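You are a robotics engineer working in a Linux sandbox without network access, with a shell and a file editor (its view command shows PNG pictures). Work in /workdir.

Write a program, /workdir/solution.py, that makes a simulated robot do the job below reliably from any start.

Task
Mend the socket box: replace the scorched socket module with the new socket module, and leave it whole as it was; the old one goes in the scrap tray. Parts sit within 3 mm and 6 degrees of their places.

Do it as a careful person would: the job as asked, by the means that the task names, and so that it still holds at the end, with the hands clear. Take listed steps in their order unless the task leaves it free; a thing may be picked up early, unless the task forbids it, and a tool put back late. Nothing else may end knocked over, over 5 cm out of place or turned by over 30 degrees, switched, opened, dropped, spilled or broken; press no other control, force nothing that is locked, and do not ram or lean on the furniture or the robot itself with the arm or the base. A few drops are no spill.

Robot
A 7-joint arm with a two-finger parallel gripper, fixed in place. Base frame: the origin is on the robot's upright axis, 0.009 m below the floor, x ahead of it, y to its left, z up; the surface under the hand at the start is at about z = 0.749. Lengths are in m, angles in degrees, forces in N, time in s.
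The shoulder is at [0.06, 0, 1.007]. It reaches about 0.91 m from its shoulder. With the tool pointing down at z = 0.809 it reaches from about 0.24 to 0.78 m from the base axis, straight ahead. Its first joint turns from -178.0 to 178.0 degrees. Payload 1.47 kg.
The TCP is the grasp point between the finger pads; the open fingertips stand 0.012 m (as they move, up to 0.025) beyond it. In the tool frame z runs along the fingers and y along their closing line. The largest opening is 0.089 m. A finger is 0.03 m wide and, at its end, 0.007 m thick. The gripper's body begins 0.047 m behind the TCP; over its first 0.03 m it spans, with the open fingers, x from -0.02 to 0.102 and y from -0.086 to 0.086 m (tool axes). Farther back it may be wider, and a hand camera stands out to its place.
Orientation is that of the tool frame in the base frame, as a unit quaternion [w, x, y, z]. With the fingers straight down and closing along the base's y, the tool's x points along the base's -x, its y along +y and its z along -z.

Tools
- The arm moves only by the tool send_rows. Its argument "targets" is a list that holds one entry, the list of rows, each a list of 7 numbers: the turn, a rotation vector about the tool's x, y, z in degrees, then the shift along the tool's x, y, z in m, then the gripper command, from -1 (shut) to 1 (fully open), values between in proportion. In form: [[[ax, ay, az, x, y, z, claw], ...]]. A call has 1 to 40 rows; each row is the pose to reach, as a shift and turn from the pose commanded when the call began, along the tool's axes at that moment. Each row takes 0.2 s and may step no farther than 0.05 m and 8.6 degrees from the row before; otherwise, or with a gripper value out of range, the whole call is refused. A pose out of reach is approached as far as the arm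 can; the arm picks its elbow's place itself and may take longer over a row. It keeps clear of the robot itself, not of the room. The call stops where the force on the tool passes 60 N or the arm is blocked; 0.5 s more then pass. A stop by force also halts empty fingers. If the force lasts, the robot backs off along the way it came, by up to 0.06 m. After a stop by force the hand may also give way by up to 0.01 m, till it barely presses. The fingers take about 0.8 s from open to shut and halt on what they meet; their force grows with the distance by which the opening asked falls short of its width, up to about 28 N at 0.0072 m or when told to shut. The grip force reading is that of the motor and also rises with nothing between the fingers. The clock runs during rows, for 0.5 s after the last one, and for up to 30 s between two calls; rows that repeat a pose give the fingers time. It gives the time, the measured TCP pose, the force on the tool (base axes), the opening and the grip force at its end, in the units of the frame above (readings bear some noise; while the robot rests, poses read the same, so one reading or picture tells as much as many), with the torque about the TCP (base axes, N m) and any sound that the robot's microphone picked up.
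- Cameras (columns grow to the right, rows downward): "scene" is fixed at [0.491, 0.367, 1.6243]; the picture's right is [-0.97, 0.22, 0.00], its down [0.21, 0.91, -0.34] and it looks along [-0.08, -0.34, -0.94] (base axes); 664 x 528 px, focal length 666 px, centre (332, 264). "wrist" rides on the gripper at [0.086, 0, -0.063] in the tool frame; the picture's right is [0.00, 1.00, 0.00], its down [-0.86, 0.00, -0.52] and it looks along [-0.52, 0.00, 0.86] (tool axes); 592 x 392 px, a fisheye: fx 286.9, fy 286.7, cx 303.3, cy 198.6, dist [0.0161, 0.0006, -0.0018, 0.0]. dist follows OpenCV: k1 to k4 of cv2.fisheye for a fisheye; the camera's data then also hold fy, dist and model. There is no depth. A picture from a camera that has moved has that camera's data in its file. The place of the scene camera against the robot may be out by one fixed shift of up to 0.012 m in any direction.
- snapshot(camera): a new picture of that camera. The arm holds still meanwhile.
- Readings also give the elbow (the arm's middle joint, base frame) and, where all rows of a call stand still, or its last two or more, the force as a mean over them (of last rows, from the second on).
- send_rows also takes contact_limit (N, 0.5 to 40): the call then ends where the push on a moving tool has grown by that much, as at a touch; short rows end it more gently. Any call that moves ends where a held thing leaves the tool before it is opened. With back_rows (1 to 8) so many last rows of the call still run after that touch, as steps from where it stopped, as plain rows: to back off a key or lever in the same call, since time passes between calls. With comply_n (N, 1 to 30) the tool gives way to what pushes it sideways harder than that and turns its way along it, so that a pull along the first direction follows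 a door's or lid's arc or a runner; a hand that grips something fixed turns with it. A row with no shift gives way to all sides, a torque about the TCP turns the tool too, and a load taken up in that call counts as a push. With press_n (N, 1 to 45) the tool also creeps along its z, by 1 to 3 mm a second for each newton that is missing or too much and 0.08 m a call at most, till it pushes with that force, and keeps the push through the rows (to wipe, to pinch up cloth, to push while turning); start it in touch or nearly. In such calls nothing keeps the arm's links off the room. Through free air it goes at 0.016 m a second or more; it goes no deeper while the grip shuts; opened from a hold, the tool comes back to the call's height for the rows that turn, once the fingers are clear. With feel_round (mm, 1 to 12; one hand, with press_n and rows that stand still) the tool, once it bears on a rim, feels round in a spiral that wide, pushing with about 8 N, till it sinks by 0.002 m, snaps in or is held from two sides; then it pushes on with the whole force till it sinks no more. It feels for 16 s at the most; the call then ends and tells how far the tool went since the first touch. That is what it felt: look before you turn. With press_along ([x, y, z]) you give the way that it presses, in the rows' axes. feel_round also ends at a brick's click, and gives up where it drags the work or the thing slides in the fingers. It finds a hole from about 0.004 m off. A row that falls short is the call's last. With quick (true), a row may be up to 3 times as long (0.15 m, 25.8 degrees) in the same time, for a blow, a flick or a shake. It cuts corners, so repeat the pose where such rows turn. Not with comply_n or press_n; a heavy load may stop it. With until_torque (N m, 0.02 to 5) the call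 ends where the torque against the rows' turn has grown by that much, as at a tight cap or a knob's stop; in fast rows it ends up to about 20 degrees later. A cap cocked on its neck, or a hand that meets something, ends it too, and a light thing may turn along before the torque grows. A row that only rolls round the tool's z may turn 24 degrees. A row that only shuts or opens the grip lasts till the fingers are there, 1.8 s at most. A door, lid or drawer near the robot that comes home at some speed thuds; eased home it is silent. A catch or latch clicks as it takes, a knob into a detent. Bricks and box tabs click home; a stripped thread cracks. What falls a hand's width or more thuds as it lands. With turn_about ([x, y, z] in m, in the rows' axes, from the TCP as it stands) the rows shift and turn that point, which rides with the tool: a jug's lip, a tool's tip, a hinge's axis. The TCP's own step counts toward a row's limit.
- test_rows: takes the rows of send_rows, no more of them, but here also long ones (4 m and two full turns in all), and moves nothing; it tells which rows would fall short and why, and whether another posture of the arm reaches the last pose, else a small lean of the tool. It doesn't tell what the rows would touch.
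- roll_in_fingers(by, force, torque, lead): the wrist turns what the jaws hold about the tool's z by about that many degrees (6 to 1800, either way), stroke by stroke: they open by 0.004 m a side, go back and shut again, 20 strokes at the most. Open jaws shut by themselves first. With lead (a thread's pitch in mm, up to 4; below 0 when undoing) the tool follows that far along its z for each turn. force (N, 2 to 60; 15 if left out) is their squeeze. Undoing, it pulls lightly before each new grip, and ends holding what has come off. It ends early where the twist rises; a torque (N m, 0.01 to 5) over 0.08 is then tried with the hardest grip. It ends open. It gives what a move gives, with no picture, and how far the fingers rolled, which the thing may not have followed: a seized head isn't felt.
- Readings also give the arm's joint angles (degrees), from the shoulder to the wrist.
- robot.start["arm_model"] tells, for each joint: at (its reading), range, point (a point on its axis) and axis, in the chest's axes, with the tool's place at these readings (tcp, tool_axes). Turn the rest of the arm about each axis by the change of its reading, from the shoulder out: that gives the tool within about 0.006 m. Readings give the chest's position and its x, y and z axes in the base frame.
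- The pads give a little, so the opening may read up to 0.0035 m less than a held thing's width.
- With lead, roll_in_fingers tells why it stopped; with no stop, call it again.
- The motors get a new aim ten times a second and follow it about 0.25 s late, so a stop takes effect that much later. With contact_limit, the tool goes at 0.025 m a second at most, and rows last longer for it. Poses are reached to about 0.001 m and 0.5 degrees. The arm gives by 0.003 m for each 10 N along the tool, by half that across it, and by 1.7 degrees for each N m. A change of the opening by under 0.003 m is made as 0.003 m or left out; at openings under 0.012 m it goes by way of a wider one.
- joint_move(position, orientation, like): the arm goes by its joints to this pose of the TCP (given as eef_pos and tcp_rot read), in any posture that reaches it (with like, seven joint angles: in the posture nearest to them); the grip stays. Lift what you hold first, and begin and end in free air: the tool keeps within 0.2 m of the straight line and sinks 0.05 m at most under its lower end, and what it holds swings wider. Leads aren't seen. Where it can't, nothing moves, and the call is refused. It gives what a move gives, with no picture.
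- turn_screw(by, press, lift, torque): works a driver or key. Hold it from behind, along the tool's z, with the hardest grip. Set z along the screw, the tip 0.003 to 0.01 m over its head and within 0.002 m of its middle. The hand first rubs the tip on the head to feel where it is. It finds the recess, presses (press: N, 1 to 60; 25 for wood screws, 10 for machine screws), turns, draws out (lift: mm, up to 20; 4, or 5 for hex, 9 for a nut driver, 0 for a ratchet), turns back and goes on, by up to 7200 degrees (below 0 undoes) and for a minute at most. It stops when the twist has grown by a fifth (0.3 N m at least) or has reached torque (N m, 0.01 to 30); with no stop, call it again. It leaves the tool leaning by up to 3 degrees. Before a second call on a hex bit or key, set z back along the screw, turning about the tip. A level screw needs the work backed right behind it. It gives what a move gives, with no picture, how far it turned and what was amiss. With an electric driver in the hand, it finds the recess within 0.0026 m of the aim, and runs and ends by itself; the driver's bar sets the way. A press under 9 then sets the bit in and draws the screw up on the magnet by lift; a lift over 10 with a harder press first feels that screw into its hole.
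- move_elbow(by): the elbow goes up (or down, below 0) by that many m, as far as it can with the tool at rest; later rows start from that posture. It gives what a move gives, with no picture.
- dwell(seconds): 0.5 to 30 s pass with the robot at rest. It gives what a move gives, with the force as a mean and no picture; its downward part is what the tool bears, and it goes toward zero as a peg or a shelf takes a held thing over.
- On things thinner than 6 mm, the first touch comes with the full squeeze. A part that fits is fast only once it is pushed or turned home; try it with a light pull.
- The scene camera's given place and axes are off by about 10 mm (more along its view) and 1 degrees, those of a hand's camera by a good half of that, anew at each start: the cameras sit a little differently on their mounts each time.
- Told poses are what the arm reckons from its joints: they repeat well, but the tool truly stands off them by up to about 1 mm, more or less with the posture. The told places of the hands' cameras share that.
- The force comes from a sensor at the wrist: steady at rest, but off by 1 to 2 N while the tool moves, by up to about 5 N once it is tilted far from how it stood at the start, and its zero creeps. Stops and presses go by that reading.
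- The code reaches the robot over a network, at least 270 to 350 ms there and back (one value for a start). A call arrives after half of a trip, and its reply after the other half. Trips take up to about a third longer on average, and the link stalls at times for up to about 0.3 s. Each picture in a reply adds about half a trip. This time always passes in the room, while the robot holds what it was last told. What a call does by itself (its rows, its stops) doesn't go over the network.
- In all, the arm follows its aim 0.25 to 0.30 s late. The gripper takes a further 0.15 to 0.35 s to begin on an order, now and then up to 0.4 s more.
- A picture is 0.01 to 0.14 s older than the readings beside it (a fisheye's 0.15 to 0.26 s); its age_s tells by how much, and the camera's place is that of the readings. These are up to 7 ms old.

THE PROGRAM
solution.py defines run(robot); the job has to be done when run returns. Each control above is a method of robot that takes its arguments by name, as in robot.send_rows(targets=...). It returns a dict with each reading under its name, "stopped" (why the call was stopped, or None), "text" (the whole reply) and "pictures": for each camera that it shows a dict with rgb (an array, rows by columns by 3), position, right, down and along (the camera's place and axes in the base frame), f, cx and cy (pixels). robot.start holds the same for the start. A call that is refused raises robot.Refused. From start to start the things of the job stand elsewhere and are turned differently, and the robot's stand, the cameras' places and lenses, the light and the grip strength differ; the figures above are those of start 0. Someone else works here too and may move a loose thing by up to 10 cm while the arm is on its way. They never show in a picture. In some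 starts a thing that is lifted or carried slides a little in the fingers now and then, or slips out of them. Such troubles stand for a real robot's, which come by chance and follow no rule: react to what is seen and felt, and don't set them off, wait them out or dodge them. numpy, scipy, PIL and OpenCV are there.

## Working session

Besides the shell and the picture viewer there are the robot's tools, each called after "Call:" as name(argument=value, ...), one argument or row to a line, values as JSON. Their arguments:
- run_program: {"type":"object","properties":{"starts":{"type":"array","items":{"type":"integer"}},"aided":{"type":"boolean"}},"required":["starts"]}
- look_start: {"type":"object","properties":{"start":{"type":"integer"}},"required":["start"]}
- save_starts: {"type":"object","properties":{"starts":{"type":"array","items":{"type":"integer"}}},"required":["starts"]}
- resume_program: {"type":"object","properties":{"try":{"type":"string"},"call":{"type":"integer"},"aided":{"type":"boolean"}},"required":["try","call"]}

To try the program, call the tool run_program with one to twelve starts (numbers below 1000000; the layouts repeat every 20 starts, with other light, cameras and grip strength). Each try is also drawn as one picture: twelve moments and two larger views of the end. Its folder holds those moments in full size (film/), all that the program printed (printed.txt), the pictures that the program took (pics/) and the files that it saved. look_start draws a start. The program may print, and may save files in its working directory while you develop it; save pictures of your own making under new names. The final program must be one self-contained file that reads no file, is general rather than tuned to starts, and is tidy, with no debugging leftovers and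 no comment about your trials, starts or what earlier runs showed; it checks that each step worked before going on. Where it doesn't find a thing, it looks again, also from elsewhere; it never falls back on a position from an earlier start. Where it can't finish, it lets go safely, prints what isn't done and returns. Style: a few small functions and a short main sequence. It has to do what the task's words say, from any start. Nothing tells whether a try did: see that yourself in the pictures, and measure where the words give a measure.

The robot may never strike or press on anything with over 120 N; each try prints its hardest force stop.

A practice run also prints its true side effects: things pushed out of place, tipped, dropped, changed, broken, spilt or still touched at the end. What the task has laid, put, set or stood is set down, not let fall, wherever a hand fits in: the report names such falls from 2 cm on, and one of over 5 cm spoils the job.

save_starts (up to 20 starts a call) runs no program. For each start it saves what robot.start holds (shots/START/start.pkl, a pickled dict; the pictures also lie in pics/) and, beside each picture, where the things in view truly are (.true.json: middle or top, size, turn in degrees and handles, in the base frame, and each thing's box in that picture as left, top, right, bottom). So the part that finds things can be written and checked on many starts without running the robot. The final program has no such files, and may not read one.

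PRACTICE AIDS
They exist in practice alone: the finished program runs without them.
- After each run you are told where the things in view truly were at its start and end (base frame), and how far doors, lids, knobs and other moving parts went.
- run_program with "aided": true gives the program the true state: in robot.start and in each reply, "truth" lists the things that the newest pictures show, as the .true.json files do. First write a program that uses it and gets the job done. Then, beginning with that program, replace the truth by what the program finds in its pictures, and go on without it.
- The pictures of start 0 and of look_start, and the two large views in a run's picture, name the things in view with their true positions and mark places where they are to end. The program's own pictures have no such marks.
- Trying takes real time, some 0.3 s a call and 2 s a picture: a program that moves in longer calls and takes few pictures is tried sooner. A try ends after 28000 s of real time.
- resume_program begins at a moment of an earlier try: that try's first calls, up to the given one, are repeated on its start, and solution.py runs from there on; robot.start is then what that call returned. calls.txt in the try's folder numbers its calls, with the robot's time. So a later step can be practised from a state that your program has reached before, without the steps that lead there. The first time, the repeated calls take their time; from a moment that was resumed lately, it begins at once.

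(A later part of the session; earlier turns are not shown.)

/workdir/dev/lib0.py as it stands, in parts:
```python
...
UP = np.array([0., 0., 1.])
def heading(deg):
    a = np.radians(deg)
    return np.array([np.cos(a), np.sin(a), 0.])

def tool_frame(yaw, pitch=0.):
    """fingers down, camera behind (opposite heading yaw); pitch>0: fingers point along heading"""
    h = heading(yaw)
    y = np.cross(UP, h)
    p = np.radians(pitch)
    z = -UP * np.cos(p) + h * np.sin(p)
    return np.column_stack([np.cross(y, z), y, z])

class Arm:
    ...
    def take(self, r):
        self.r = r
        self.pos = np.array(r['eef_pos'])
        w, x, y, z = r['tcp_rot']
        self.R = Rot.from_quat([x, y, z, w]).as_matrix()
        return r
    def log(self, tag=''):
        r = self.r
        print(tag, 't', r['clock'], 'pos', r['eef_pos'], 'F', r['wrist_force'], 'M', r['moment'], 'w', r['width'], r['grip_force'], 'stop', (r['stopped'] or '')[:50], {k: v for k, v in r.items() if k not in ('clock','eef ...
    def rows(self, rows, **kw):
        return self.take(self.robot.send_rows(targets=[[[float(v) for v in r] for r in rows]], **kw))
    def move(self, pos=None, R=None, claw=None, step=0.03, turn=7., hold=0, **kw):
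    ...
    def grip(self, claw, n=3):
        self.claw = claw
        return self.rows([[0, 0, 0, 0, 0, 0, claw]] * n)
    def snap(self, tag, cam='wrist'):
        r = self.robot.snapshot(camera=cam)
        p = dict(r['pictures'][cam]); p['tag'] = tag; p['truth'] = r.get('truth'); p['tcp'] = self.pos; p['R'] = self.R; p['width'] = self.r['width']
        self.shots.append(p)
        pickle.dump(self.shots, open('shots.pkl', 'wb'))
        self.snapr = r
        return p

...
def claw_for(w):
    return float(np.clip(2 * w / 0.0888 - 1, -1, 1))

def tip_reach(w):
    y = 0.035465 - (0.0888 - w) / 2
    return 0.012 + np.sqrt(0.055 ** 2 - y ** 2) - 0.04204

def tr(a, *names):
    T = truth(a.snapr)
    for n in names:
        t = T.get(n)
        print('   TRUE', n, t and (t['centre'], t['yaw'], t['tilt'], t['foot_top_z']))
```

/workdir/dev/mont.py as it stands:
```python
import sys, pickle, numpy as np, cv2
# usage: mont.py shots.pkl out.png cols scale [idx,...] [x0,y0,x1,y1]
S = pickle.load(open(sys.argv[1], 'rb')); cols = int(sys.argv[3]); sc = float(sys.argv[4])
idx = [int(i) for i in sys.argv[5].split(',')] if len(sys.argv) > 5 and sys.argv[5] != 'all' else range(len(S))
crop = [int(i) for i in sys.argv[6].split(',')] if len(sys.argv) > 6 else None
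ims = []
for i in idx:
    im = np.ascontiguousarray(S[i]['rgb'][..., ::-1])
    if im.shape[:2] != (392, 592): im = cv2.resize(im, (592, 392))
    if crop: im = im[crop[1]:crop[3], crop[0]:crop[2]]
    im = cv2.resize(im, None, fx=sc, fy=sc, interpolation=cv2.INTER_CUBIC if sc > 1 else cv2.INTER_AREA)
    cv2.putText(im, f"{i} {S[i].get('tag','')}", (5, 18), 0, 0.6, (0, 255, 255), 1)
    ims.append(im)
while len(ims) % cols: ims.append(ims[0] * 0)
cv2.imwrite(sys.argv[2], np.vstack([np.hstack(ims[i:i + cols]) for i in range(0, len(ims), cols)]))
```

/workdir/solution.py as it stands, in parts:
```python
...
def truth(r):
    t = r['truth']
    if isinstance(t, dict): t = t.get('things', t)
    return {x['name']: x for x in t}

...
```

```bash
cd /workdir; head -16 runs/007_start0/printed.txt | cut -c1-175; python3 dev/mont.py runs/007_start0/shots.pkl v/a.png 2 2.5 all 170,120,440,392
```

```text
 t 48.7 pos [0.5717, 0.0783, 0.8473] F [-0.2, -0.7, -0.2] M [0.11, -0.04, 0.0] w 0.0601 0.0 stop  {}
grip t 51.1 pos [0.572, 0.0781, 0.8479] F [-0.3, 0.0, 0.1] M [0.01, -0.03, -0.04] w 0.048 27.6 stop  {}
pull t 53.5 pos [0.572, 0.0781, 0.8479] F [1.5, 0.5, -3.0] M [0.18, -0.04, 0.03] w 0.048 27.2 stop  {}
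pull t 54.6 pos [0.572, 0.078, 0.8479] F [1.2, 0.6, -5.7] M [-0.05, -0.07, -0.1] w 0.048 28.0 stop  {}
lever t 55.6 pos [0.5719, 0.078, 0.8479] F [0.6, 0.5, -6.6] M [-0.12, -0.04, 0.04] w 0.048 27.4 stop  {}
lever t 56.7 pos [0.5716, 0.0777, 0.8479] F [-0.1, 0.2, -6.7] M [-0.36, -0.1, 0.02] w 0.048 27.8 stop  {}
lever t 57.9 pos [0.5715, 0.0773, 0.848] F [-0.2, -0.1, -6.8] M [-0.35, -0.09, 0.03] w 0.048 27.5 stop  {}
lever t 58.9 pos [0.5715, 0.0767, 0.8484] F [0.2, -0.3, -7.0] M [-0.31, -0.03, 0.0] w 0.048 27.8 stop  {}
lever t 60.0 pos [0.5714, 0.0764, 0.8485] F [0.2, -0.7, -6.9] M [-0.39, -0.08, -0.03] w 0.048 28.1 stop  {}
lever t 61.1 pos [0.5713, 0.0762, 0.8486] F [0.4, -0.4, -6.6] M [-0.33, -0.06, 0.01] w 0.048 27.2 stop  {}
lever t 62.2 pos [0.5714, 0.0763, 0.8486] F [-0.5, -1.9, -6.6] M [-0.39, -0.03, -0.01] w 0.048 27.8 stop  {}
lever t 63.3 pos [0.5717, 0.0764, 0.8488] F [-1.4, -0.3, -6.9] M [-0.34, 0.0, -0.05] w 0.048 27.5 stop  {}
lever t 64.3 pos [0.5717, 0.0759, 0.8489] F [-0.5, -0.5, -7.0] M [-0.31, -0.03, -0.02] w 0.048 27.2 stop  {}
lever t 65.4 pos [0.5716, 0.0757, 0.8489] F [0.1, -0.9, -6.8] M [-0.32, -0.12, -0.02] w 0.048 28.0 stop  {}
   TRUE lamp module ([0.573, 0.061, 0.825], -84.0, 1, [0.81, 0.84])
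   TRUE switch module ([0.568, 0.114, 0.825], -84.0, 0, [0.81, 0.84])
```

View /workdir/v/a.png

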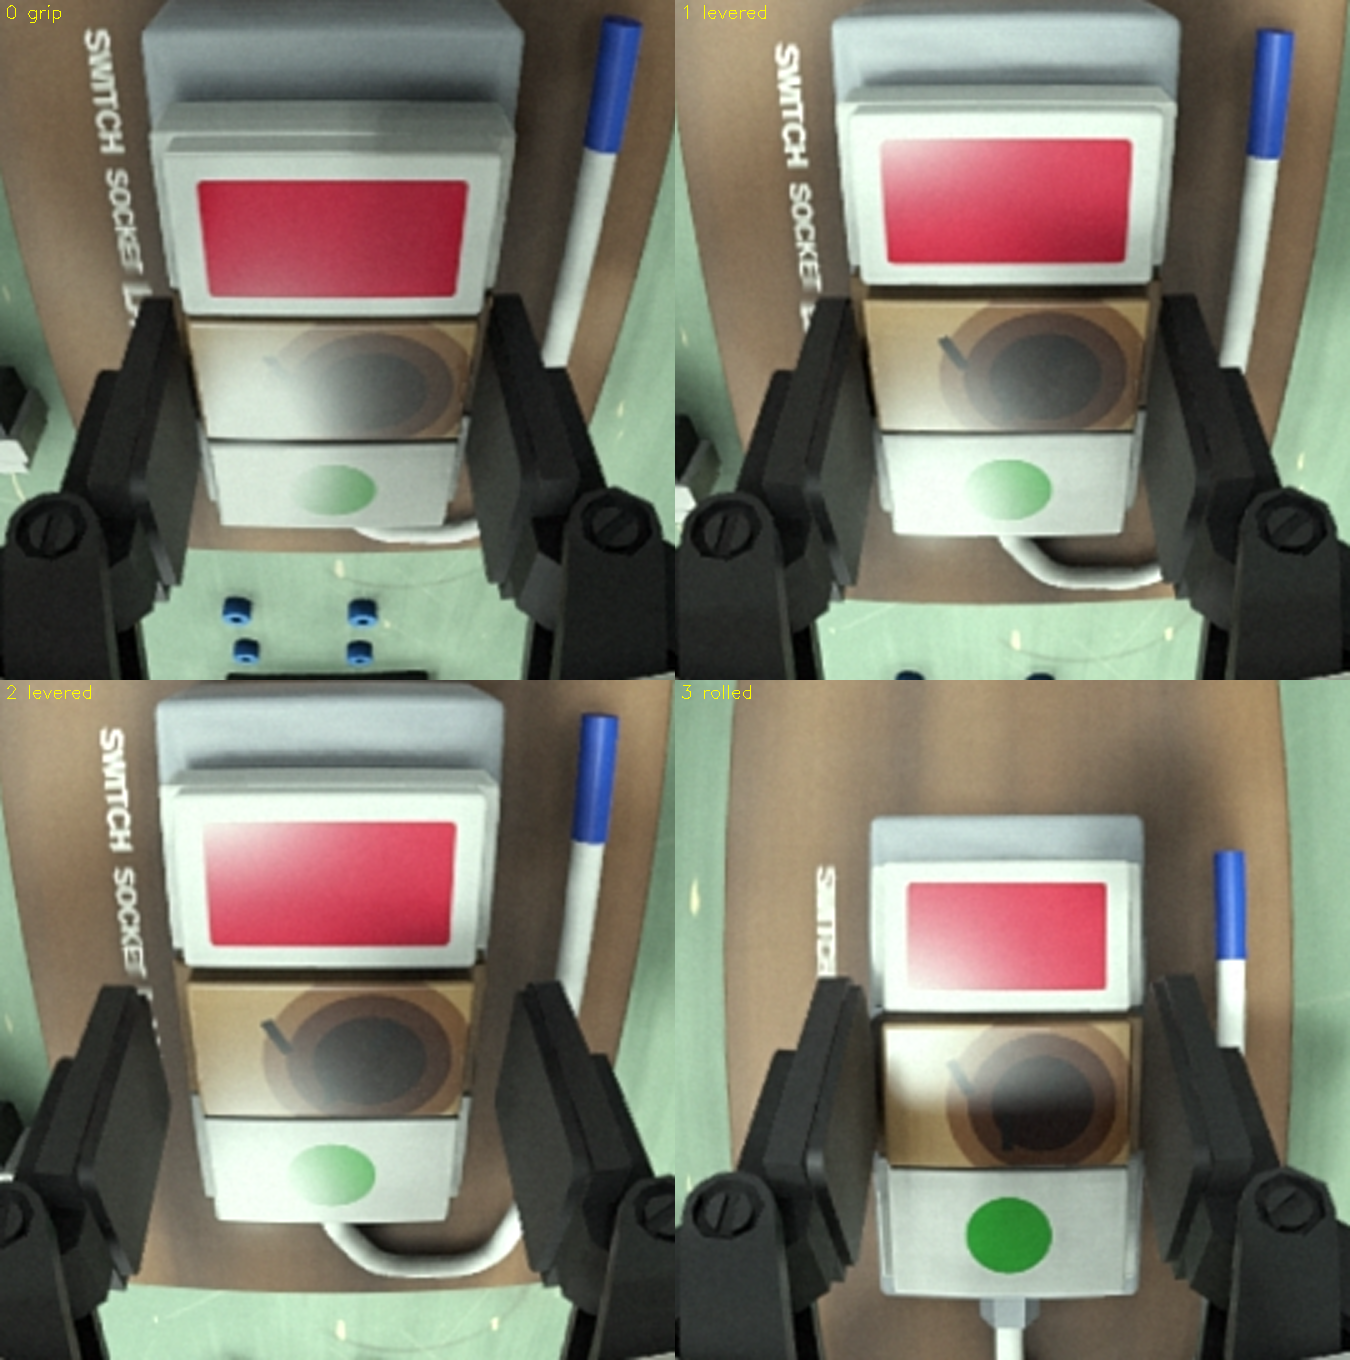

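```bash
cd /workdir; cat dev/lib0.py > solution.py; cat >> solution.py <<'EOF'

def run(robot):
    a = Arm(robot); a.claw = -1
    c = np.array([0.571, 0.087, 0.823]); yaw = -84; table = 0.749
    R = a.R
    for k in range(14):
        a.rows([[0, 0, 0, *(R.T @ [0, 0, 0.0008]), -1]]); a.log('pull')
    a.snap('rolled'); tr(a, 'scorched socket module', 'socket block')
EOF
tail -1 runs/007_start0/calls.txt; cat runs/006_start0/calls.txt | tail -17 | head -8
```

```text
71 95.1 s snapshot
33 47.2 s snapshot
34 48.7 s send_rows
35 50.7 s send_rows
36 53.0 s send_rows
37 53.3 s snapshot
38 55.9 s send_rows
39 56.2 s snapshot
40 58.3 s send_rows
```

Call:
resume_program(
  try="007_start0",
  call=71,
  aided=true,
)

```text
start 0: the program ran to its end; ended at 111 s after 15 calls; force stops 0; side effects: mod burnt is still touched; picture: runs/008_start0/film.png
truly, at the start (base frame, m): switch module middle [0.568, 0.113, 0.825], turned -84.0 degrees; new socket module middle [0.455, -0.028, 0.762], turned 104.0 degrees; lamp module middle [0.573, 0.061, 0.825], turned -84.0 degrees; cover frame middle [0.571, 0.087, 0.831], turned -84.0 degrees; scorched socket module middle [0.571, 0.087, 0.825], turned -84.0 degrees; mod scrap top [0.55, 0.299, 0.753], turned -84.0 degrees; socket block middle [0.571, 0.087, 0.786], turned -84.0 degrees; rubber damper middle [0.55, -0.163, 0.754], turned 96.0 degrees; scrap tray middle [0.55, 0.299, 0.762], turned -84.0 degrees
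truly, at the end (base frame, m): switch module middle [0.569, 0.115, 0.834], turned -84.0 degrees; new socket module middle [0.455, -0.028, 0.762], turned 104.0 degrees; lamp module middle [0.574, 0.062, 0.833], turned -84.0 degrees; cover frame middle [0.413, 0.151, 0.757], turned -84.0 degrees; scorched socket module middle [0.571, 0.088, 0.835], turned -84.0 degrees; mod scrap top [0.55, 0.299, 0.753], turned -84.0 degrees; socket block middle [0.571, 0.089, 0.795], turned -84.0 degrees; scrap tray middle [0.55, 0.299, 0.762], turned -84.0 degrees; square fan middle [0.609, -0.311, 0.762], turned -81.0 degrees
pull t 96.3 pos [0.572, 0.0838, 0.8545] F [-1.6, -1.9, -7.2] M [0.06, 0.12, -0.01] w 0.048 27.8 stop  {}
pull t 97.4 pos [0.5719, 0.0839, 0.8545] F [-0.2, -1.9, -9.9] M [0.04, 0.04, -0.01] w 0.048 27.6 stop  {}
pull t 98.5 pos [0.5721, 0.084, 0.8545] F [-0.2, -0.4, -13.5] M [-0.05, 0.03, -0.03] w 0.048 27.5 stop  {}
pull t 99.5 pos [0.5724, 0.084, 0.8555] F [0.0, -0.6, -13.7] M [-0.01, 0.06, -0.01] w 0.048 28.0 stop  {}
pull t 100.6 pos [0.5718, 0.0836, 0.8564] F [-0.1, -0.5, -13.8] M [-0.01, 0.06, -0.01] w 0.048 26.7 stop  {}
pull t 101.7 pos [0.5723, 0.0845, 0.8575] F [0.0, -0.4, -13.6] M [-0.03, 0.05, -0.01] w 0.048 27.7 stop  {}
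pull t 102.8 pos [0.572, 0.0838, 0.8575] F [0.0, -0.5, -13.8] M [-0.02, 0.05, -0.02] w 0.048 28.0 stop  {}
pull t 104.0 pos [0.5717, 0.0845, 0.8586] F [0.2, -0.6, -13.7] M [-0.02, 0.1, -0.01] w 0.048 27.8 stop  {}
pull t 105.0 pos [0.5724, 0.0841, 0.8598] F [0.0, -0.4, -13.6] M [-0.05, 0.05, -0.02] w 0.048 27.7 stop  {}
pull t 106.1 pos [0.5722, 0.0835, 0.8612] F [0.0, -0.3, -13.6] M [-0.04, 0.06, -0.01] w 0.048 27.7 stop  {}
pull t 107.2 pos [0.5722, 0.0837, 0.8611] F [0.0, -0.4, -13.6] M [-0.04, 0.06, -0.01] w 0.048 27.2 stop  {}
pull t 108.3 pos [0.572, 0.0847, 0.8623] F [0.0, -0.5, -13.8] M [-0.01, 0.04, -0.02] w 0.048 27.2 stop  {}
pull t 109.3 pos [0.5726, 0.0841, 0.8632] F [0.4, -0.3, -13.5] M [-0.04, 0.09, 0.01] w 0.048 27.7 stop  {}
pull t 110.4 pos [0.5722, 0.0839, 0.8632] F [0.1, -0.5, -13.6] M [-0.04, 0.07, -0.01] w 0.048 27.3 stop  {}
   TRUE scorched socket module ([0.571, 0.088, 0.835], -84.0, 1, [0.82, 0.851])
   TRUE socket block ([0.571, 0.089, 0.795], -84.0, 1, [0.757, 0.833])
```

```bash
cd /workdir; cat dev/lib0.py > solution.py; cat >> solution.py <<'EOF'

def run(robot):
    a = Arm(robot); a.claw = -1
    c = np.array([0.571, 0.087, 0.823]); yaw = -84; table = 0.749
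    R = a.R; g = a.pos.copy()
    for name, axis, amp in [('roll', heading(yaw), 3), ('pitch', heading(yaw + 90), 3), ('yaw', UP, 2), ('roll', heading(yaw), 5), ('pitch', heading(yaw + 90), 6)] * 2:
        ax = R.T @ axis * amp
        rows = [[*(ax * s), 0, 0, 0, -1] for s in [.5, 1, 1, .5, 0, -.5, -1, -1, -.5, 0] * 2]
        a.rows(rows, turn_about=list(R.T @ (c - g - [0, 0, 0.005])), press_n=9, press_along=list(R.T @ UP)); a.log(name + str(amp))
        a.snap('rolled'); tr(a, 'scorched socket module', 'socket block')
        if a.pos[2] - g[2] > 0.016: break
    print(a.r['text'])
EOF
```

```text
(no output)
```

Call:
resume_program(
  try="006_start0",
  call=38,
  aided=true,
)

```text
start 0: the program ran to its end; ended at 67 s after 4 calls; force stops 0; side effects: mod burnt is still touched; picture: runs/009_start0/film.png
truly, at the start (base frame, m): switch module middle [0.568, 0.113, 0.825], turned -84.0 degrees; new socket module middle [0.455, -0.028, 0.762], turned 104.0 degrees; lamp module middle [0.573, 0.061, 0.825], turned -84.0 degrees; cover frame middle [0.571, 0.087, 0.831], turned -84.0 degrees; scorched socket module middle [0.571, 0.087, 0.825], turned -84.0 degrees; mod scrap top [0.55, 0.299, 0.753], turned -84.0 degrees; socket block middle [0.571, 0.087, 0.786], turned -84.0 degrees; rubber damper middle [0.55, -0.163, 0.754], turned 96.0 degrees; scrap tray middle [0.55, 0.299, 0.762], turned -84.0 degrees
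truly, at the end (base frame, m): switch module middle [0.568, 0.114, 0.825], turned -84.0 degrees; new socket module middle [0.455, -0.028, 0.762], turned 104.0 degrees; lamp module middle [0.573, 0.062, 0.825], turned -84.0 degrees; cover frame middle [0.413, 0.151, 0.757], turned -84.0 degrees; scorched socket module middle [0.57, 0.088, 0.862], turned -85.0 degrees; mod scrap top [0.55, 0.299, 0.753], turned -84.0 degrees; socket block middle [0.571, 0.088, 0.786], turned -85.0 degrees; scrap tray middle [0.55, 0.299, 0.762], turned -84.0 degrees; rubber damper middle [0.55, -0.163, 0.754], turned 96.0 degrees
roll3 t 60.8 pos [0.5712, 0.084, 0.8536] F [-0.6, 0.2, -10.0] M [0.02, 0.08, 0.0] w 0.048 27.9 stop  {}
   TRUE scorched socket module ([0.57, 0.088, 0.827], -84.0, 0, [0.812, 0.843])
   TRUE socket block ([0.571, 0.088, 0.786], -85.0, 0, [0.749, 0.823])
pitch3 t 66.1 pos [0.5708, 0.0842, 0.8882] F [0.0, -0.4, -0.5] M [0.04, 0.05, 0.0] w 0.048 28.1 stop  {'heard': 'pop'}
   TRUE scorched socket module ([0.57, 0.088, 0.862], -85.0, 0, [0.846, 0.877])
   TRUE socket block ([0.571, 0.088, 0.786], -85.0, 0, [0.749, 0.823])
clock: 66.1
eef_pos: [0.5708, 0.0842, 0.8882]
tcp_rot: [-0.221, 0.638, 0.709, 0.201]
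wrist_force: [0.0, -0.4, -0.5]
moment: [0.04, 0.05, 0.0]
width: 0.048
grip_force: 28.1
joint angles: [114.4, -45.6, -106.6, 112.6, -10.4, 54.1, -87.4]
elbow: [0.1968, -0.1788, 1.2011]
joints allow a turn about the tool's z of: [290.0, -120.0]
chest position: [-0.0001, 0.0001, 1.0071]
chest axes: [[1.0, 0.0, 0.0], [0.0, 1.0, 0.0], [0.0, 0.0, 1.0]]
heard: pop
```

```bash
cd /workdir; cat dev/lib0.py > solution.py; cat >> solution.py <<'EOF'

def run(robot):
    a = Arm(robot); a.claw = -1
    c = np.array([0.571, 0.087, 0.823]); yaw = -84; table = 0.749
    R = tool_frame(yaw, -35)
    corner = c + [0, 0, 0.002] + 0.003 * heading(yaw)
    g = corner - R @ [-0.015, 0, tip_reach(0.048)]
    tray = np.array([0.55, 0.299, 0.753]) + g - c
    a.move(g + [0, 0, 0.05], R)
    a.move(tray + [0, 0, 0.12], R)
    a.move(tray + [0, 0, 0.03], R)
    a.move(tray + [0, 0, 0.005], R, step=0.002, contact_limit=3); a.log('set'); a.snap('tray', 'scene')
    a.grip(claw_for(0.065)); a.log('open')
    a.move(tray + [0, 0, 0.14], R); a.snap('tray'); tr(a, 'scorched socket module')
    R = tool_frame(yaw)
    a.move(c + [0, 0, 0.07], R, claw=1)
    a.move(c + [0, 0, 0.05], R); a.snap('open box')
    a.move(c + [0, 0, 0.05] + 0.04 * heading(yaw), tool_frame(yaw, -20)); a.snap('open top')
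    a.move(c + [0, 0, 0.045], tool_frame(yaw + 90, -30)); a.snap('open side')
    a.move(c + [0, 0, 0.04], tool_frame(yaw + 90, 0)); a.snap('open side')
    a.move(c + [0, 0, 0.15], R)
    m = np.array([0.455, -0.028, 0.762])
    R = tool_frame(104)
    x, y, z, w = Rot.from_matrix(R).as_quat()
    a.take(robot.joint_move(position=list(m + [0, 0, 0.2]), orientation=[w, x, y, z], like=[0, 0, 0, 110, 0, 70, 76])); a.log(); print(a.r['text'])
    a.move(m + [0, 0, 0.05], R)
    a.move(m + [0, 0, 0.035], tool_frame(104, 25), step=0.01); a.log(); a.snap('face'); a.snap('face', 'scene')
    a.move(m + [0, 0, 0.15], R)
    for w in (0.0888, 0.06, 0.048, 0.025, 0.0):
        a.grip(claw_for(w)); a.log(); a.snap('w%.3f' % w)
EOF
```

```text
(no output)
```

Call:
resume_program(
  try="009_start0",
  call=42,
  aided=true,
)

```text
start 0: the program ran to its end; ended at 118 s after 34 calls; force stops 0; side effects: none; picture: runs/010_start0/film.png
truly, at the start (base frame, m): switch module middle [0.568, 0.113, 0.825], turned -84.0 degrees; new socket module middle [0.455, -0.028, 0.762], turned 104.0 degrees; lamp module middle [0.573, 0.061, 0.825], turned -84.0 degrees; cover frame middle [0.571, 0.087, 0.831], turned -84.0 degrees; scorched socket module middle [0.571, 0.087, 0.825], turned -84.0 degrees; mod scrap top [0.55, 0.299, 0.753], turned -84.0 degrees; socket block middle [0.571, 0.087, 0.786], turned -84.0 degrees; rubber damper middle [0.55, -0.163, 0.754], turned 96.0 degrees; scrap tray middle [0.55, 0.299, 0.762], turned -84.0 degrees
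truly, at the end (base frame, m): switch module middle [0.568, 0.114, 0.825], turned -84.0 degrees; new socket module middle [0.455, -0.028, 0.762], turned 104.0 degrees; lamp module middle [0.573, 0.062, 0.825], turned -84.0 degrees; cover frame middle [0.413, 0.151, 0.757], turned -84.0 degrees; scorched socket module middle [0.55, 0.3, 0.768], turned -84.0 degrees; mod scrap top [0.551, 0.299, 0.753], turned -84.0 degrees; socket block middle [0.571, 0.088, 0.786], turned -85.0 degrees; rubber damper middle [0.55, -0.163, 0.754], turned 96.0 degrees; rubber damper middle [0.609, -0.157, 0.754], turned 96.0 degrees; rubber damper middle [0.555, -0.213, 0.754], turned 96.0 degrees; rubber damper middle [0.614, -0.207, 0.754], turned 96.0 degrees; square fan middle [0.609, -0.311, 0.762], turned -81.0 degrees; scrap tray middle [0.551, 0.299, 0.762], turned -84.0 degrees
set t 75.0 pos [0.5512, 0.2957, 0.795] F [0.1, -0.4, 0.3] M [0.02, 0.03, -0.01] w 0.048 27.8 stop stopped in row 12: the force on the tool changed b {}
open t 77.6 pos [0.5512, 0.2957, 0.795] F [0.0, -0.4, -0.1] M [0.04, 0.05, -0.01] w 0.0647 0.2 stop  {}
   TRUE scorched socket module ([0.55, 0.3, 0.768], -84.0, 0, [0.753, 0.784])
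 t 99.6 pos [0.4551, -0.0283, 0.9613] F [0.0, -0.4, 0.2] M [0.07, 0.0, -0.02] w 0.0888 0.2 stop  {}
clock: 99.6
eef_pos: [0.4551, -0.0283, 0.9613]
tcp_rot: [-0.001, 0.789, -0.615, -0.001]
wrist_force: [0.0, -0.4, 0.2]
moment: [0.07, 0.0, -0.02]
width: 0.0888
grip_force: 0.2
joint angles: [-10.8, -13.6, 6.2, 132.2, 1.9, 61.5, 70.2]
elbow: [0.0428, 0.0089, 1.304]
chest position: [-0.0001, 0.0001, 1.0071]
chest axes: [[1.0, 0.0, 0.0], [0.0, 1.0, 0.0], [0.0, 0.0, 1.0]]
 t 103.1 pos [0.455, -0.0291, 0.7988] F [-1.5, -0.2, 3.0] M [0.06, -0.11, 0.01] w 0.0888 0.3 stop  {}
 t 107.2 pos [0.4551, -0.0275, 0.9101] F [-0.1, -0.4, 0.0] M [0.07, -0.02, -0.01] w 0.0888 0.1 stop  {}
 t 109.7 pos [0.4552, -0.0275, 0.9111] F [-0.2, -0.4, 0.1] M [0.07, -0.02, -0.01] w 0.0601 0.0 stop  {}
 t 112.3 pos [0.4552, -0.0275, 0.9111] F [-0.1, -0.5, 0.2] M [0.09, -0.01, -0.02] w 0.048 0.0 stop  {}
 t 114.7 pos [0.4554, -0.0275, 0.91] F [-0.1, -0.5, 0.2] M [0.07, 0.0, -0.01] w 0.0248 0.1 stop  {}
 t 117.2 pos [0.4554, -0.0275, 0.91] F [0.0, -0.3, 0.2] M [0.04, 0.01, -0.01] w 0.0 22.6 stop  {}
```

```bash
cd /workdir; python3 dev/mont.py runs/010_start0/shots.pkl v/a.png 3 2 2,3,4,5,6,12 160,90,450,340
```

```text
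(no output)
```

View /workdir/v/a.png

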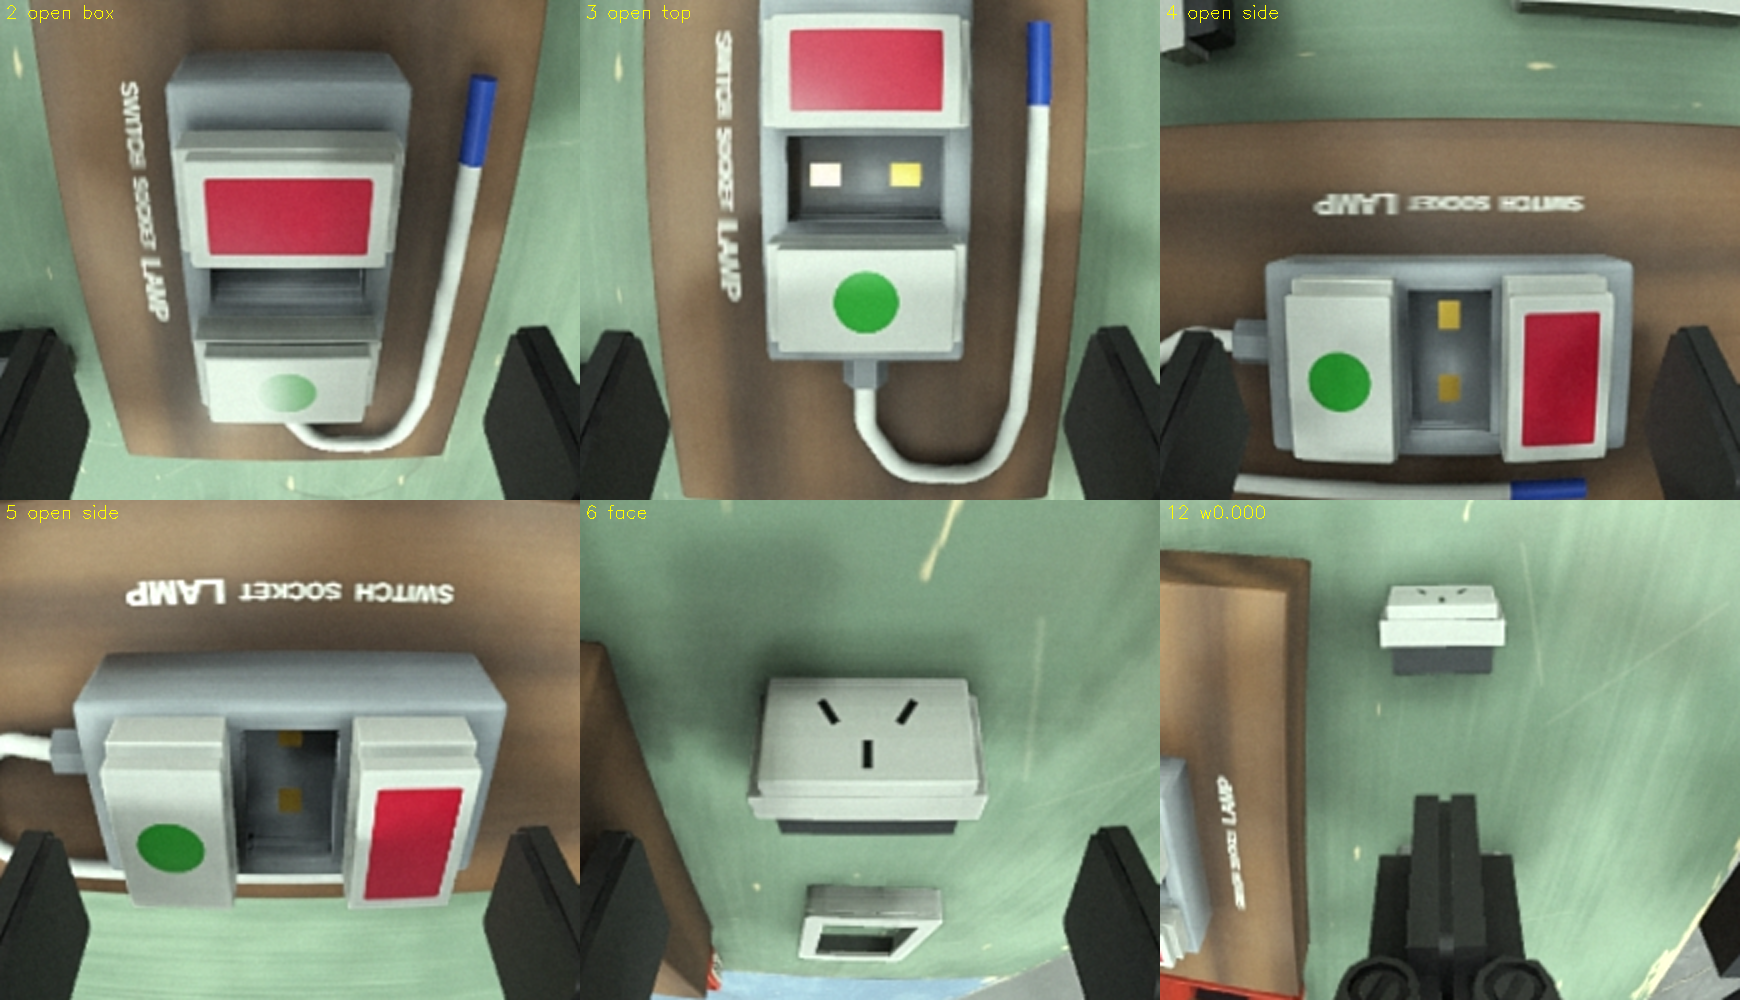

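```bash
cd /workdir; cat dev/lib0.py > solution.py; cat >> solution.py <<'EOF'

def run(robot):
    a = Arm(robot)
    table = 0.749
    s = np.array([0.385, 0.17, table])
    R = tool_frame(-84)
    x, y, z, w = Rot.from_matrix(R).as_quat()
    a.take(robot.joint_move(position=list(s + [0, 0, 0.2]), orientation=[w, x, y, z], like=[20, 0, 0, 110, 0, 70, -76]))
    a.grip(claw_for(0.048))
    for yaw, ps in ((-84, (0, 20, 30, 35, 40, 45)), (96, (0, -35, -50, -60, -70, -80))):
        if yaw == 96:
            a.move(s + [0, 0, 0.1], tool_frame(-84)); a.move(s + [0, 0, 0.1], tool_frame(-174))
        for p in ps:
            R = tool_frame(yaw, p)
            a.move(s + [0, 0, 0.07 if abs(p) < 70 else 0.1], R)
            a.move(s + [0, 0, 0.0], R, step=0.003, contact_limit=2.5)
            print(p, round(a.pos[2] - table, 4), 'finger', round(tip_reach(.048) * np.cos(np.radians(p)) + .015 * abs(np.sin(np.radians(p))), 4), a.r['joint angles'], a.r['elbow'], a.r['wrist_force'], a.r['moment'])
            a.move(s + [0, 0, 0.1], R)
EOF
```

```text
(no output)
```

Call:
run_program(
  starts=[0],
  aided=true,
)

```text
start 0: the program ran to its end; ended at 102 s after 40 calls; force stops 0; side effects: none; picture: runs/011_start0/film.png
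truly, at the start (base frame, m): switch module middle [0.568, 0.113, 0.825], turned -84.0 degrees; new socket module middle [0.455, -0.028, 0.762], turned 104.0 degrees; lamp module middle [0.573, 0.061, 0.825], turned -84.0 degrees; cover frame middle [0.571, 0.087, 0.831], turned -84.0 degrees; scorched socket module middle [0.571, 0.087, 0.825], turned -84.0 degrees; mod scrap top [0.55, 0.299, 0.753], turned -84.0 degrees; socket block middle [0.571, 0.087, 0.786], turned -84.0 degrees; rubber damper middle [0.55, -0.163, 0.754], turned 96.0 degrees; scrap tray middle [0.55, 0.299, 0.762], turned -84.0 degrees
truly, at the end (base frame, m): switch module middle [0.568, 0.113, 0.825], turned -84.0 degrees; new socket module middle [0.455, -0.028, 0.762], turned 104.0 degrees; lamp module middle [0.573, 0.061, 0.825], turned -84.0 degrees; cover frame middle [0.571, 0.087, 0.831], turned -84.0 degrees; scorched socket module middle [0.571, 0.087, 0.825], turned -84.0 degrees; mod scrap top [0.55, 0.299, 0.753], turned -84.0 degrees; socket block middle [0.571, 0.087, 0.786], turned -84.0 degrees; scrap tray middle [0.55, 0.299, 0.762], turned -84.0 degrees; rubber damper middle [0.55, -0.163, 0.754], turned 96.0 degrees; rubber damper middle [0.609, -0.157, 0.754], turned 96.0 degrees; rubber damper middle [0.555, -0.213, 0.754], turned 96.0 degrees
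0 0.0231 finger 0.0229 [37.0, 4.4, -9.1, 150.3, 1.5, 25.4, -69.5] [0.1242, 0.0381, 1.295] [-0.1, -0.2, 0.7] [0.01, -0.01, -0.01]
20 0.0268 finger 0.0266 [37.6, 9.3, -2.3, 141.2, -25.6, 42.5, -39.6] [0.14, 0.059, 1.2881] [-0.5, -0.3, 0.9] [0.03, -0.04, 0.02]
30 0.0275 finger 0.0273 [39.4, 14.0, 0.6, 135.6, -31.6, 52.7, -31.7] [0.154, 0.0781, 1.279] [-0.7, -0.5, 1.1] [0.05, -0.06, 0.04]
35 0.0274 finger 0.0273 [40.1, 17.1, 2.1, 132.3, -33.8, 58.4, -28.6] [0.1631, 0.0889, 1.2721] [-0.5, -0.2, 0.7] [0.08, -0.08, 0.03]
40 0.0274 finger 0.0272 [41.0, 20.1, 3.3, 129.2, -35.6, 63.5, -26.0] [0.1709, 0.1011, 1.2641] [-0.7, -0.1, 1.2] [0.07, -0.09, 0.04]
45 0.0269 finger 0.0268 [42.0, 23.6, 4.3, 125.8, -37.1, 69.0, -23.7] [0.18, 0.114, 1.2539] [-0.7, -0.2, 1.1] [0.07, -0.1, 0.04]
0 0.0231 finger 0.0229 [16.5, 4.4, 10.8, 150.3, -1.7, 25.4, 112.9] [0.128, 0.03, 1.2952] [-0.2, -0.3, 0.5] [0.04, -0.03, 0.0]
-35 0.0273 finger 0.0273 [23.5, 18.1, 19.1, 131.7, -38.5, 61.2, 155.2] [0.18, 0.0709, 1.2699] [-0.2, -0.2, 1.0] [0.08, -0.06, 0.02]
-50 0.0262 finger 0.0262 [30.6, 28.6, 18.4, 122.0, -43.5, 77.9, 162.2] [0.2101, 0.1081, 1.24] [-0.7, -0.3, 1.0] [0.04, -0.06, 0.06]
-60 0.0244 finger 0.0244 [35.7, 35.7, 16.6, 115.5, -45.0, 87.6, 164.7] [0.224, 0.1359, 1.215] [-0.8, -0.4, 1.1] [0.08, -0.05, 0.08]
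-70 0.0232 finger 0.0219 [40.9, 43.1, 13.7, 109.0, -45.8, 96.5, 166.0] [0.2311, 0.1649, 1.1862] [-0.5, -0.7, 1.2] [0.13, -0.04, 0.08]
-80 0.0401 finger 0.0187 [44.7, 48.6, 12.1, 102.9, -46.7, 107.0, 165.7] [0.2331, 0.186, 1.1619] [-0.5, -0.6, 0.3] [0.03, -0.04, 0.08]
```

```bash
cd /workdir; cat > dev/aided1.py <<'EOF'
import pickle
import numpy as np
import cv2
from scipy.spatial.transform import Rotation

UP = np.array([0.0, 0.0, 1.0])
SHOULDER = np.array([0.06, 0.0, 1.007])
FULL = 0.0888

def pose(at=(0, 0, 0), yaw=0.0, pitch=0.0, roll=0.0):
    m = np.eye(4)
    m[:3, :3] = Rotation.from_euler("ZYX", [yaw, pitch, roll], degrees=True).as_matrix()
    m[:3, 3] = at
    return m

def shifted(m, by):
    return pose(by) @ m

def raised(m, h):
    return shifted(m, h * UP)

def yaw_of(m):
    return np.degrees(np.arctan2(-m[0, 1], m[1, 1]))

inv = np.linalg.inv

def tip_reach(w):
    return np.sqrt(0.055 ** 2 - (w / 2 - 0.00893) ** 2) - 0.03004

def tool_pose(tip, yaw, lean=0.0, width=0.048):
    """lean>0: hand leans toward yaw (camera up)"""
    return pose(tip, yaw, 180 + lean) @ pose((0, 0, -tip_reach(width)))

def bearing(m):
    return np.degrees(np.arctan2(m[1, 3] - SHOULDER[1], m[0, 3] - SHOULDER[0]))

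def stretch(m):
    d = m[:3, 3] - 0.247 * m[:3, 2] - SHOULDER
    along = d @ m[:3, 2]
    return np.hypot(along, np.sqrt(d @ d - along ** 2) - 0.076)

class Hand:
    def __init__(self, robot):
        self.robot, self.claw, self.shots = robot, 1.0, []
        self.note(robot.start)
        self.truth = {}
        self.upd(robot.start)
    def upd(self, r):
        for t in r.get('truth') or []: self.truth[t['name']] = t
    def note(self, r):
        self.reply = r
        w, x, y, z = r['tcp_rot']
        self.tool = pose(r['eef_pos']); self.tool[:3, :3] = Rotation.from_quat([x, y, z, w]).as_matrix()
        self.width = r['width']
        extra = {k: v for k, v in r.items() if k not in ('clock','eef_pos','tcp_rot','wrist_force','moment','width','grip_force','stopped','text','pictures','truth','elbow','chest position','chest axes','arm_model','joint angles','mean force',"joints allow a turn about the tool's z of") and 'as much as was asked' not in str(v)}
        if extra: print('  !!', r['clock'], extra, r['width'])
        return r
    def log(self, tag):
        r = self.reply
        print(tag, 't', r['clock'], r['eef_pos'], 'F', r['wrist_force'], 'M', r['moment'], 'w', r['width'], (r['stopped'] or '')[:20])
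    def send(self, poses, **kw):
        rows = []
        for m in poses:
            d = inv(self.tool) @ m
            rows.append([*Rotation.from_matrix(d[:3, :3]).as_rotvec(degrees=True), *d[:3, 3], self.claw])
        return self.note(self.robot.send_rows(targets=[np.array(rows).tolist()], **kw))
    def move(self, goal, step=0.03, **kw):
        start = self.tool
        y0, y1 = [bearing(m) + (yaw_of(m) - bearing(m)) % 360 for m in (start, goal)]
        t0, t1 = [Rotation.from_matrix((pose(yaw=-y) @ m)[:3, :3]) for y, m in ((y0, start), (y1, goal))]
        tilt = (t0.inv() * t1).as_rotvec()
        way = goal[:3, 3] - start[:3, 3]
        n = int(max(np.linalg.norm(way) / step, np.hypot(y1 - y0, np.degrees(np.linalg.norm(tilt))) / 7)) + 1
        path = []
        for s in np.arange(1, n + 1) / n:
            m = pose(start[:3, 3] + s * way, y0 + s * (y1 - y0))
            m[:3, :3] = m[:3, :3] @ (t0 * Rotation.from_rotvec(s * tilt)).as_matrix()
            path.append(m)
        chunk = 40 if abs(y1 - y0) < 100 else 20
        for k in range(0, n, chunk):
            if self.send(path[k:k + chunk], **kw)['stopped']:
                return False
        return True
    def settle(self, goal):
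        for k in range(4):
            e = ((goal - self.tool) @ [0, 0, 0.023, 1])[:2]
            if np.abs(e).max() < 0.0003: break
            self.move(goal)
        print('settle', k, np.round(((goal - self.tool) @ [0, 0, 0.023, 1])[:3] * 1000, 2))
    def grip(self, w):
        self.claw = float(np.clip(2 * w / FULL - 1, -1, 1))
        self.send([self.tool] * 2)
    def push(self, force, way, poses, **kw):
        return self.send(poses, press_n=force, press_along=(self.tool[:3, :3].T @ way).tolist(), **kw)
    def snap(self, tag, cam='wrist'):
        r = self.robot.snapshot(camera=cam)
        self.upd(r)
        p = dict(r['pictures'][cam], tag=tag, truth=dict(self.truth), tool=self.tool, width=self.width)
        self.shots.append(p)
    def tr(self, *names):
        for n in names:
            t = self.truth[[k for k in self.truth if k.startswith(n)][0]]
            print('   TRUE', n, t['centre'], t['yaw'], t['tilt'], t['foot_top_z'])

def corner_grip(part, yaw):
    return pose(part[:3, 3], yaw) @ tool_pose((-0.0093, 0, 0.0108), 0, 35)

def rock_out(hand, seat, yaw, free):
    z0 = hand.tool[2, 3]
    for k in range(12):
        pivot = pose(seat[:3, 3] - [0, 0, 0.005], yaw)
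        rows = [pivot @ pose(**{('pitch', 'roll')[k % 2]: 3 * s}) @ inv(pivot) @ hand.tool for s in [.5, 1, 1, .5, 0, -.5, -1, -1, -.5, 0]]
        hand.push(8, UP, rows); hand.log('rock %.1f' % ((hand.tool[2, 3] - z0) * 1000))
        if hand.tool[2, 3] - z0 > free: break

def job(robot, hand):
    T = hand.truth
    def box_pose():
        t = T['lamp module']; s = T['switch module']
        c = (np.array(t['centre']) + s['centre']) / 2
        return pose(c - [0, 0, 0.0018], t['yaw'])
    box = box_pose(); table = box[2, 3] - 0.0742
    byaw = yaw_of(box)
    tray = box @ pose((-0.213, 0, -0.070))
    yaw = min((byaw, byaw + 180), key=lambda y: max(stretch(raised(corner_grip(box, y), 0.05)), stretch(raised(corner_grip(tray, y), 0.06))))
    print('yaw', yaw, byaw)
    g = tool_pose(box[:3, 3] + [0, 0, 0.16], byaw + 90, 25)
    g = shifted(g, -0.1 * box[:3, 1])
    x, y, z, w = Rotation.from_matrix(g[:3, :3]).as_quat()
    g = tool_pose(box[:3, 3] + [0, 0, 0.16] - 0.08 * box[:3, 1], byaw - 90, 25)
    x, y, z, w = Rotation.from_matrix(g[:3, :3]).as_quat()
    hand.note(robot.joint_move(position=g[:3, 3].tolist(), orientation=[w, x, y, z], like=[bearing(g), 0, 0, 100, 0, 90, 0]))
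    hand.snap('survey')
    for y, lean in ((byaw - 90, 35), (yaw + 180, 0), (byaw - 90, 0), (yaw, 0)):
        hand.move(tool_pose(box[:3, 3] + [0, 0, 0.035], y, lean)); hand.snap('calib')
    frame_grip = lambda f, y: tool_pose(f[:3, 3] + [0, 0, 0.002], y, 0, 0.06)
    hand.move(frame_grip(box, yaw), 0.01); hand.settle(frame_grip(box, yaw))
    hand.grip(0); hand.log('grip frame')
    rock_out(hand, box, yaw, 0.012)
    hand.move(raised(frame_grip(box, yaw), 0.035)); hand.snap('frame held'); hand.tr('cover', 'lamp')
    park = box @ pose((-0.20, -0.16, -0.0742))
    hand.move(raised(frame_grip(park, yaw), 0.105))
    hand.move(raised(frame_grip(park, yaw), 0.01))
    hand.move(raised(frame_grip(park, yaw), -0.01), 0.002, contact_limit=3); hand.log('frame set')
    hand.grip(FULL)
    hand.move(raised(frame_grip(park, yaw), 0.11)); hand.snap('frame parked')
    # old module
    hand.move(raised(corner_grip(box, yaw), 0.035)); hand.snap('open box')
    box = box_pose()
    hand.claw = 2 * 0.06 / FULL - 1
    hand.move(corner_grip(box, yaw), 0.005); hand.settle(corner_grip(box, yaw))
    hand.grip(0); hand.log('grip old')
    rock_out(hand, box, yaw, 0.016)
    hand.move(raised(corner_grip(box, yaw), 0.045)); hand.snap('old held'); hand.tr('scorched', 'lamp')
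    g = corner_grip(raised(tray, 0.0135), yaw)
    hand.move(raised(g, 0.10)); hand.snap('over tray'); hand.move(raised(g, 0.01))
    hand.move(raised(g, -0.01), 0.002, contact_limit=3); hand.log('old set')
    hand.grip(0.065)
    hand.move(raised(g, 0.10)); hand.snap('in tray'); hand.tr('scorched')
    # new module
    hand.claw = 1
    for k in range(2):
        t = T['new socket module']; m = pose(t['centre']); f = t['yaw'] + 180
        y = f if 90 <= (f - bearing(m)) % 360 < 270 else f + 180
        for lean in (0, 10, 20, 30):
            g = tool_pose([*m[:2, 3], table + 0.004 + 0.015 * np.sin(np.radians(lean))], y, lean)
            if stretch(raised(g, 0.09)) < 0.635: break
        hand.move(raised(g, (0.11, 0.04)[k])); hand.snap('new lying')
    hand.claw = 2 * 0.06 / FULL - 1
    hand.move(g, 0.007); hand.grip(0); hand.log('grip new')
    hand.move(raised(g, 0.11))
    spot = box @ pose((0.02, -0.17, -0.0742))
    y2 = byaw if abs((y - byaw + 180) % 360 - 180) < 90 else byaw + 180
    f = f + y2 - y
    g = tool_pose([*spot[:2, 3], table + 0.004 + 0.015 * np.sin(np.radians(lean))], y2, lean)
    hand.move(raised(g, 0.11)); hand.move(raised(g, 0.01))
    hand.move(raised(g, -0.01), 0.002, contact_limit=3); hand.log('new set')
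    hand.grip(FULL); hand.move(raised(g, 0.04))
    m = pose([*spot[:2, 3], table + 0.0127], f, 90)
    grasp = pose(pitch=-90) @ tool_pose((-0.0015, 0, 0.0036), 0, 55)
    hand.move(raised(m @ grasp, 0.035)); hand.snap('new at spot'); hand.tr('new')
    t = T['new socket module']; m = pose([*t['centre'][:2], table + 0.0127], t['yaw'] + 180, 90)
    hand.claw = 2 * 0.06 / FULL - 1
    hand.move(m @ grasp, 0.007); hand.grip(0); hand.log('grip tip')
    hand.move(raised(m @ grasp, 0.015))
    m = pose([*m[:2, 3], table + 0.0153], yaw_of(m))
    hand.move(raised(m @ grasp, 0.012))
    hand.move(raised(m @ grasp, -0.01), 0.002, contact_limit=3); hand.log('new stood')
    hand.grip(0.07); hand.claw = 1; hand.move(raised(m @ grasp, 0.04))
    y = yaw_of(m) + 180 + yaw - byaw
    m = pose([*m[:2, 3], table + 0.0135])
    hand.move(raised(corner_grip(m, y), 0.035)); hand.snap('new standing'); hand.tr('new')
    t = T['new socket module']; m = pose([*t['centre'][:2], table + 0.0135]); y = t['yaw'] + yaw - byaw
    hand.claw = 2 * 0.06 / FULL - 1
    hand.move(corner_grip(m, y), 0.005); hand.settle(corner_grip(m, y)); hand.grip(0); hand.log('grip new')
    hand.move(raised(corner_grip(m, y), 0.105))
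    hand.move(raised(corner_grip(box, yaw), 0.045)); hand.move(raised(corner_grip(box, yaw), 0.035)); hand.snap('new held'); hand.tr('new', 'lamp', 'switch')
    box = box_pose(); yaw += yaw_of(box) - byaw; byaw = yaw_of(box)
    g = corner_grip(box, yaw)
    hand.move(raised(g, 0.021), 0.005); hand.settle(raised(g, 0.021)); hand.snap('new held low'); hand.tr('new')
    hand.move(raised(g, -0.003), 0.002, contact_limit=5); hand.log('touch %.1f' % ((hand.tool[2, 3] - g[2, 3]) * 1000))
    for F in (8, 12, 16, 20, 25):
        hand.push(F, -UP, [hand.tool] * 6); hand.log('press %d %.1f' % (F, (hand.tool[2, 3] - g[2, 3]) * 1000))
    hand.push(1, -UP, [hand.tool] * 4); hand.log('ease %.1f' % ((hand.tool[2, 3] - g[2, 3]) * 1000))
    hand.grip(0.06); hand.move(raised(g, 0.035)); hand.grip(FULL); hand.snap('new in'); hand.tr('new', 'lamp')
    # frame
    hand.move(raised(frame_grip(park, yaw), 0.11))
    hand.move(raised(frame_grip(park, yaw), 0.04)); hand.snap('frame lying'); hand.tr('cover')
    t = T['cover frame']; park = pose([*t['centre'][:2], table]); y = t['yaw'] + yaw - byaw
    hand.move(frame_grip(park, y), 0.01); hand.settle(frame_grip(park, y)); hand.grip(0); hand.log('grip frame')
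    hand.move(raised(frame_grip(park, y), 0.105))
    box = box_pose(); yaw += yaw_of(box) - byaw; byaw = yaw_of(box)
    g = frame_grip(box, yaw)
    hand.move(raised(g, 0.031)); hand.move(raised(g, 0.021)); hand.settle(raised(g, 0.021)); hand.snap('frame over'); hand.tr('cover')
    hand.move(raised(g, -0.003), 0.002, contact_limit=4); hand.log('touch %.1f' % ((hand.tool[2, 3] - g[2, 3]) * 1000))
    for F in (5, 8, 12, 16, 20, 25):
        hand.push(F, -UP, [hand.tool] * 6); hand.log('press %d %.1f' % (F, (hand.tool[2, 3] - g[2, 3]) * 1000))
    hand.push(1, -UP, [hand.tool] * 4); hand.log('ease %.1f' % ((hand.tool[2, 3] - g[2, 3]) * 1000))
    hand.grip(FULL); hand.move(raised(g, 0.035)); hand.snap('done'); hand.tr('cover', 'new', 'lamp')
    hand.move(raised(g, 0.1))

def run(robot):
    hand = Hand(robot)
    try:
        job(robot, hand)
    finally:
        pickle.dump(hand.shots, open('shots.pkl', 'wb'))
EOF
cp dev/aided1.py solution.py
```

```text
(no output)
```

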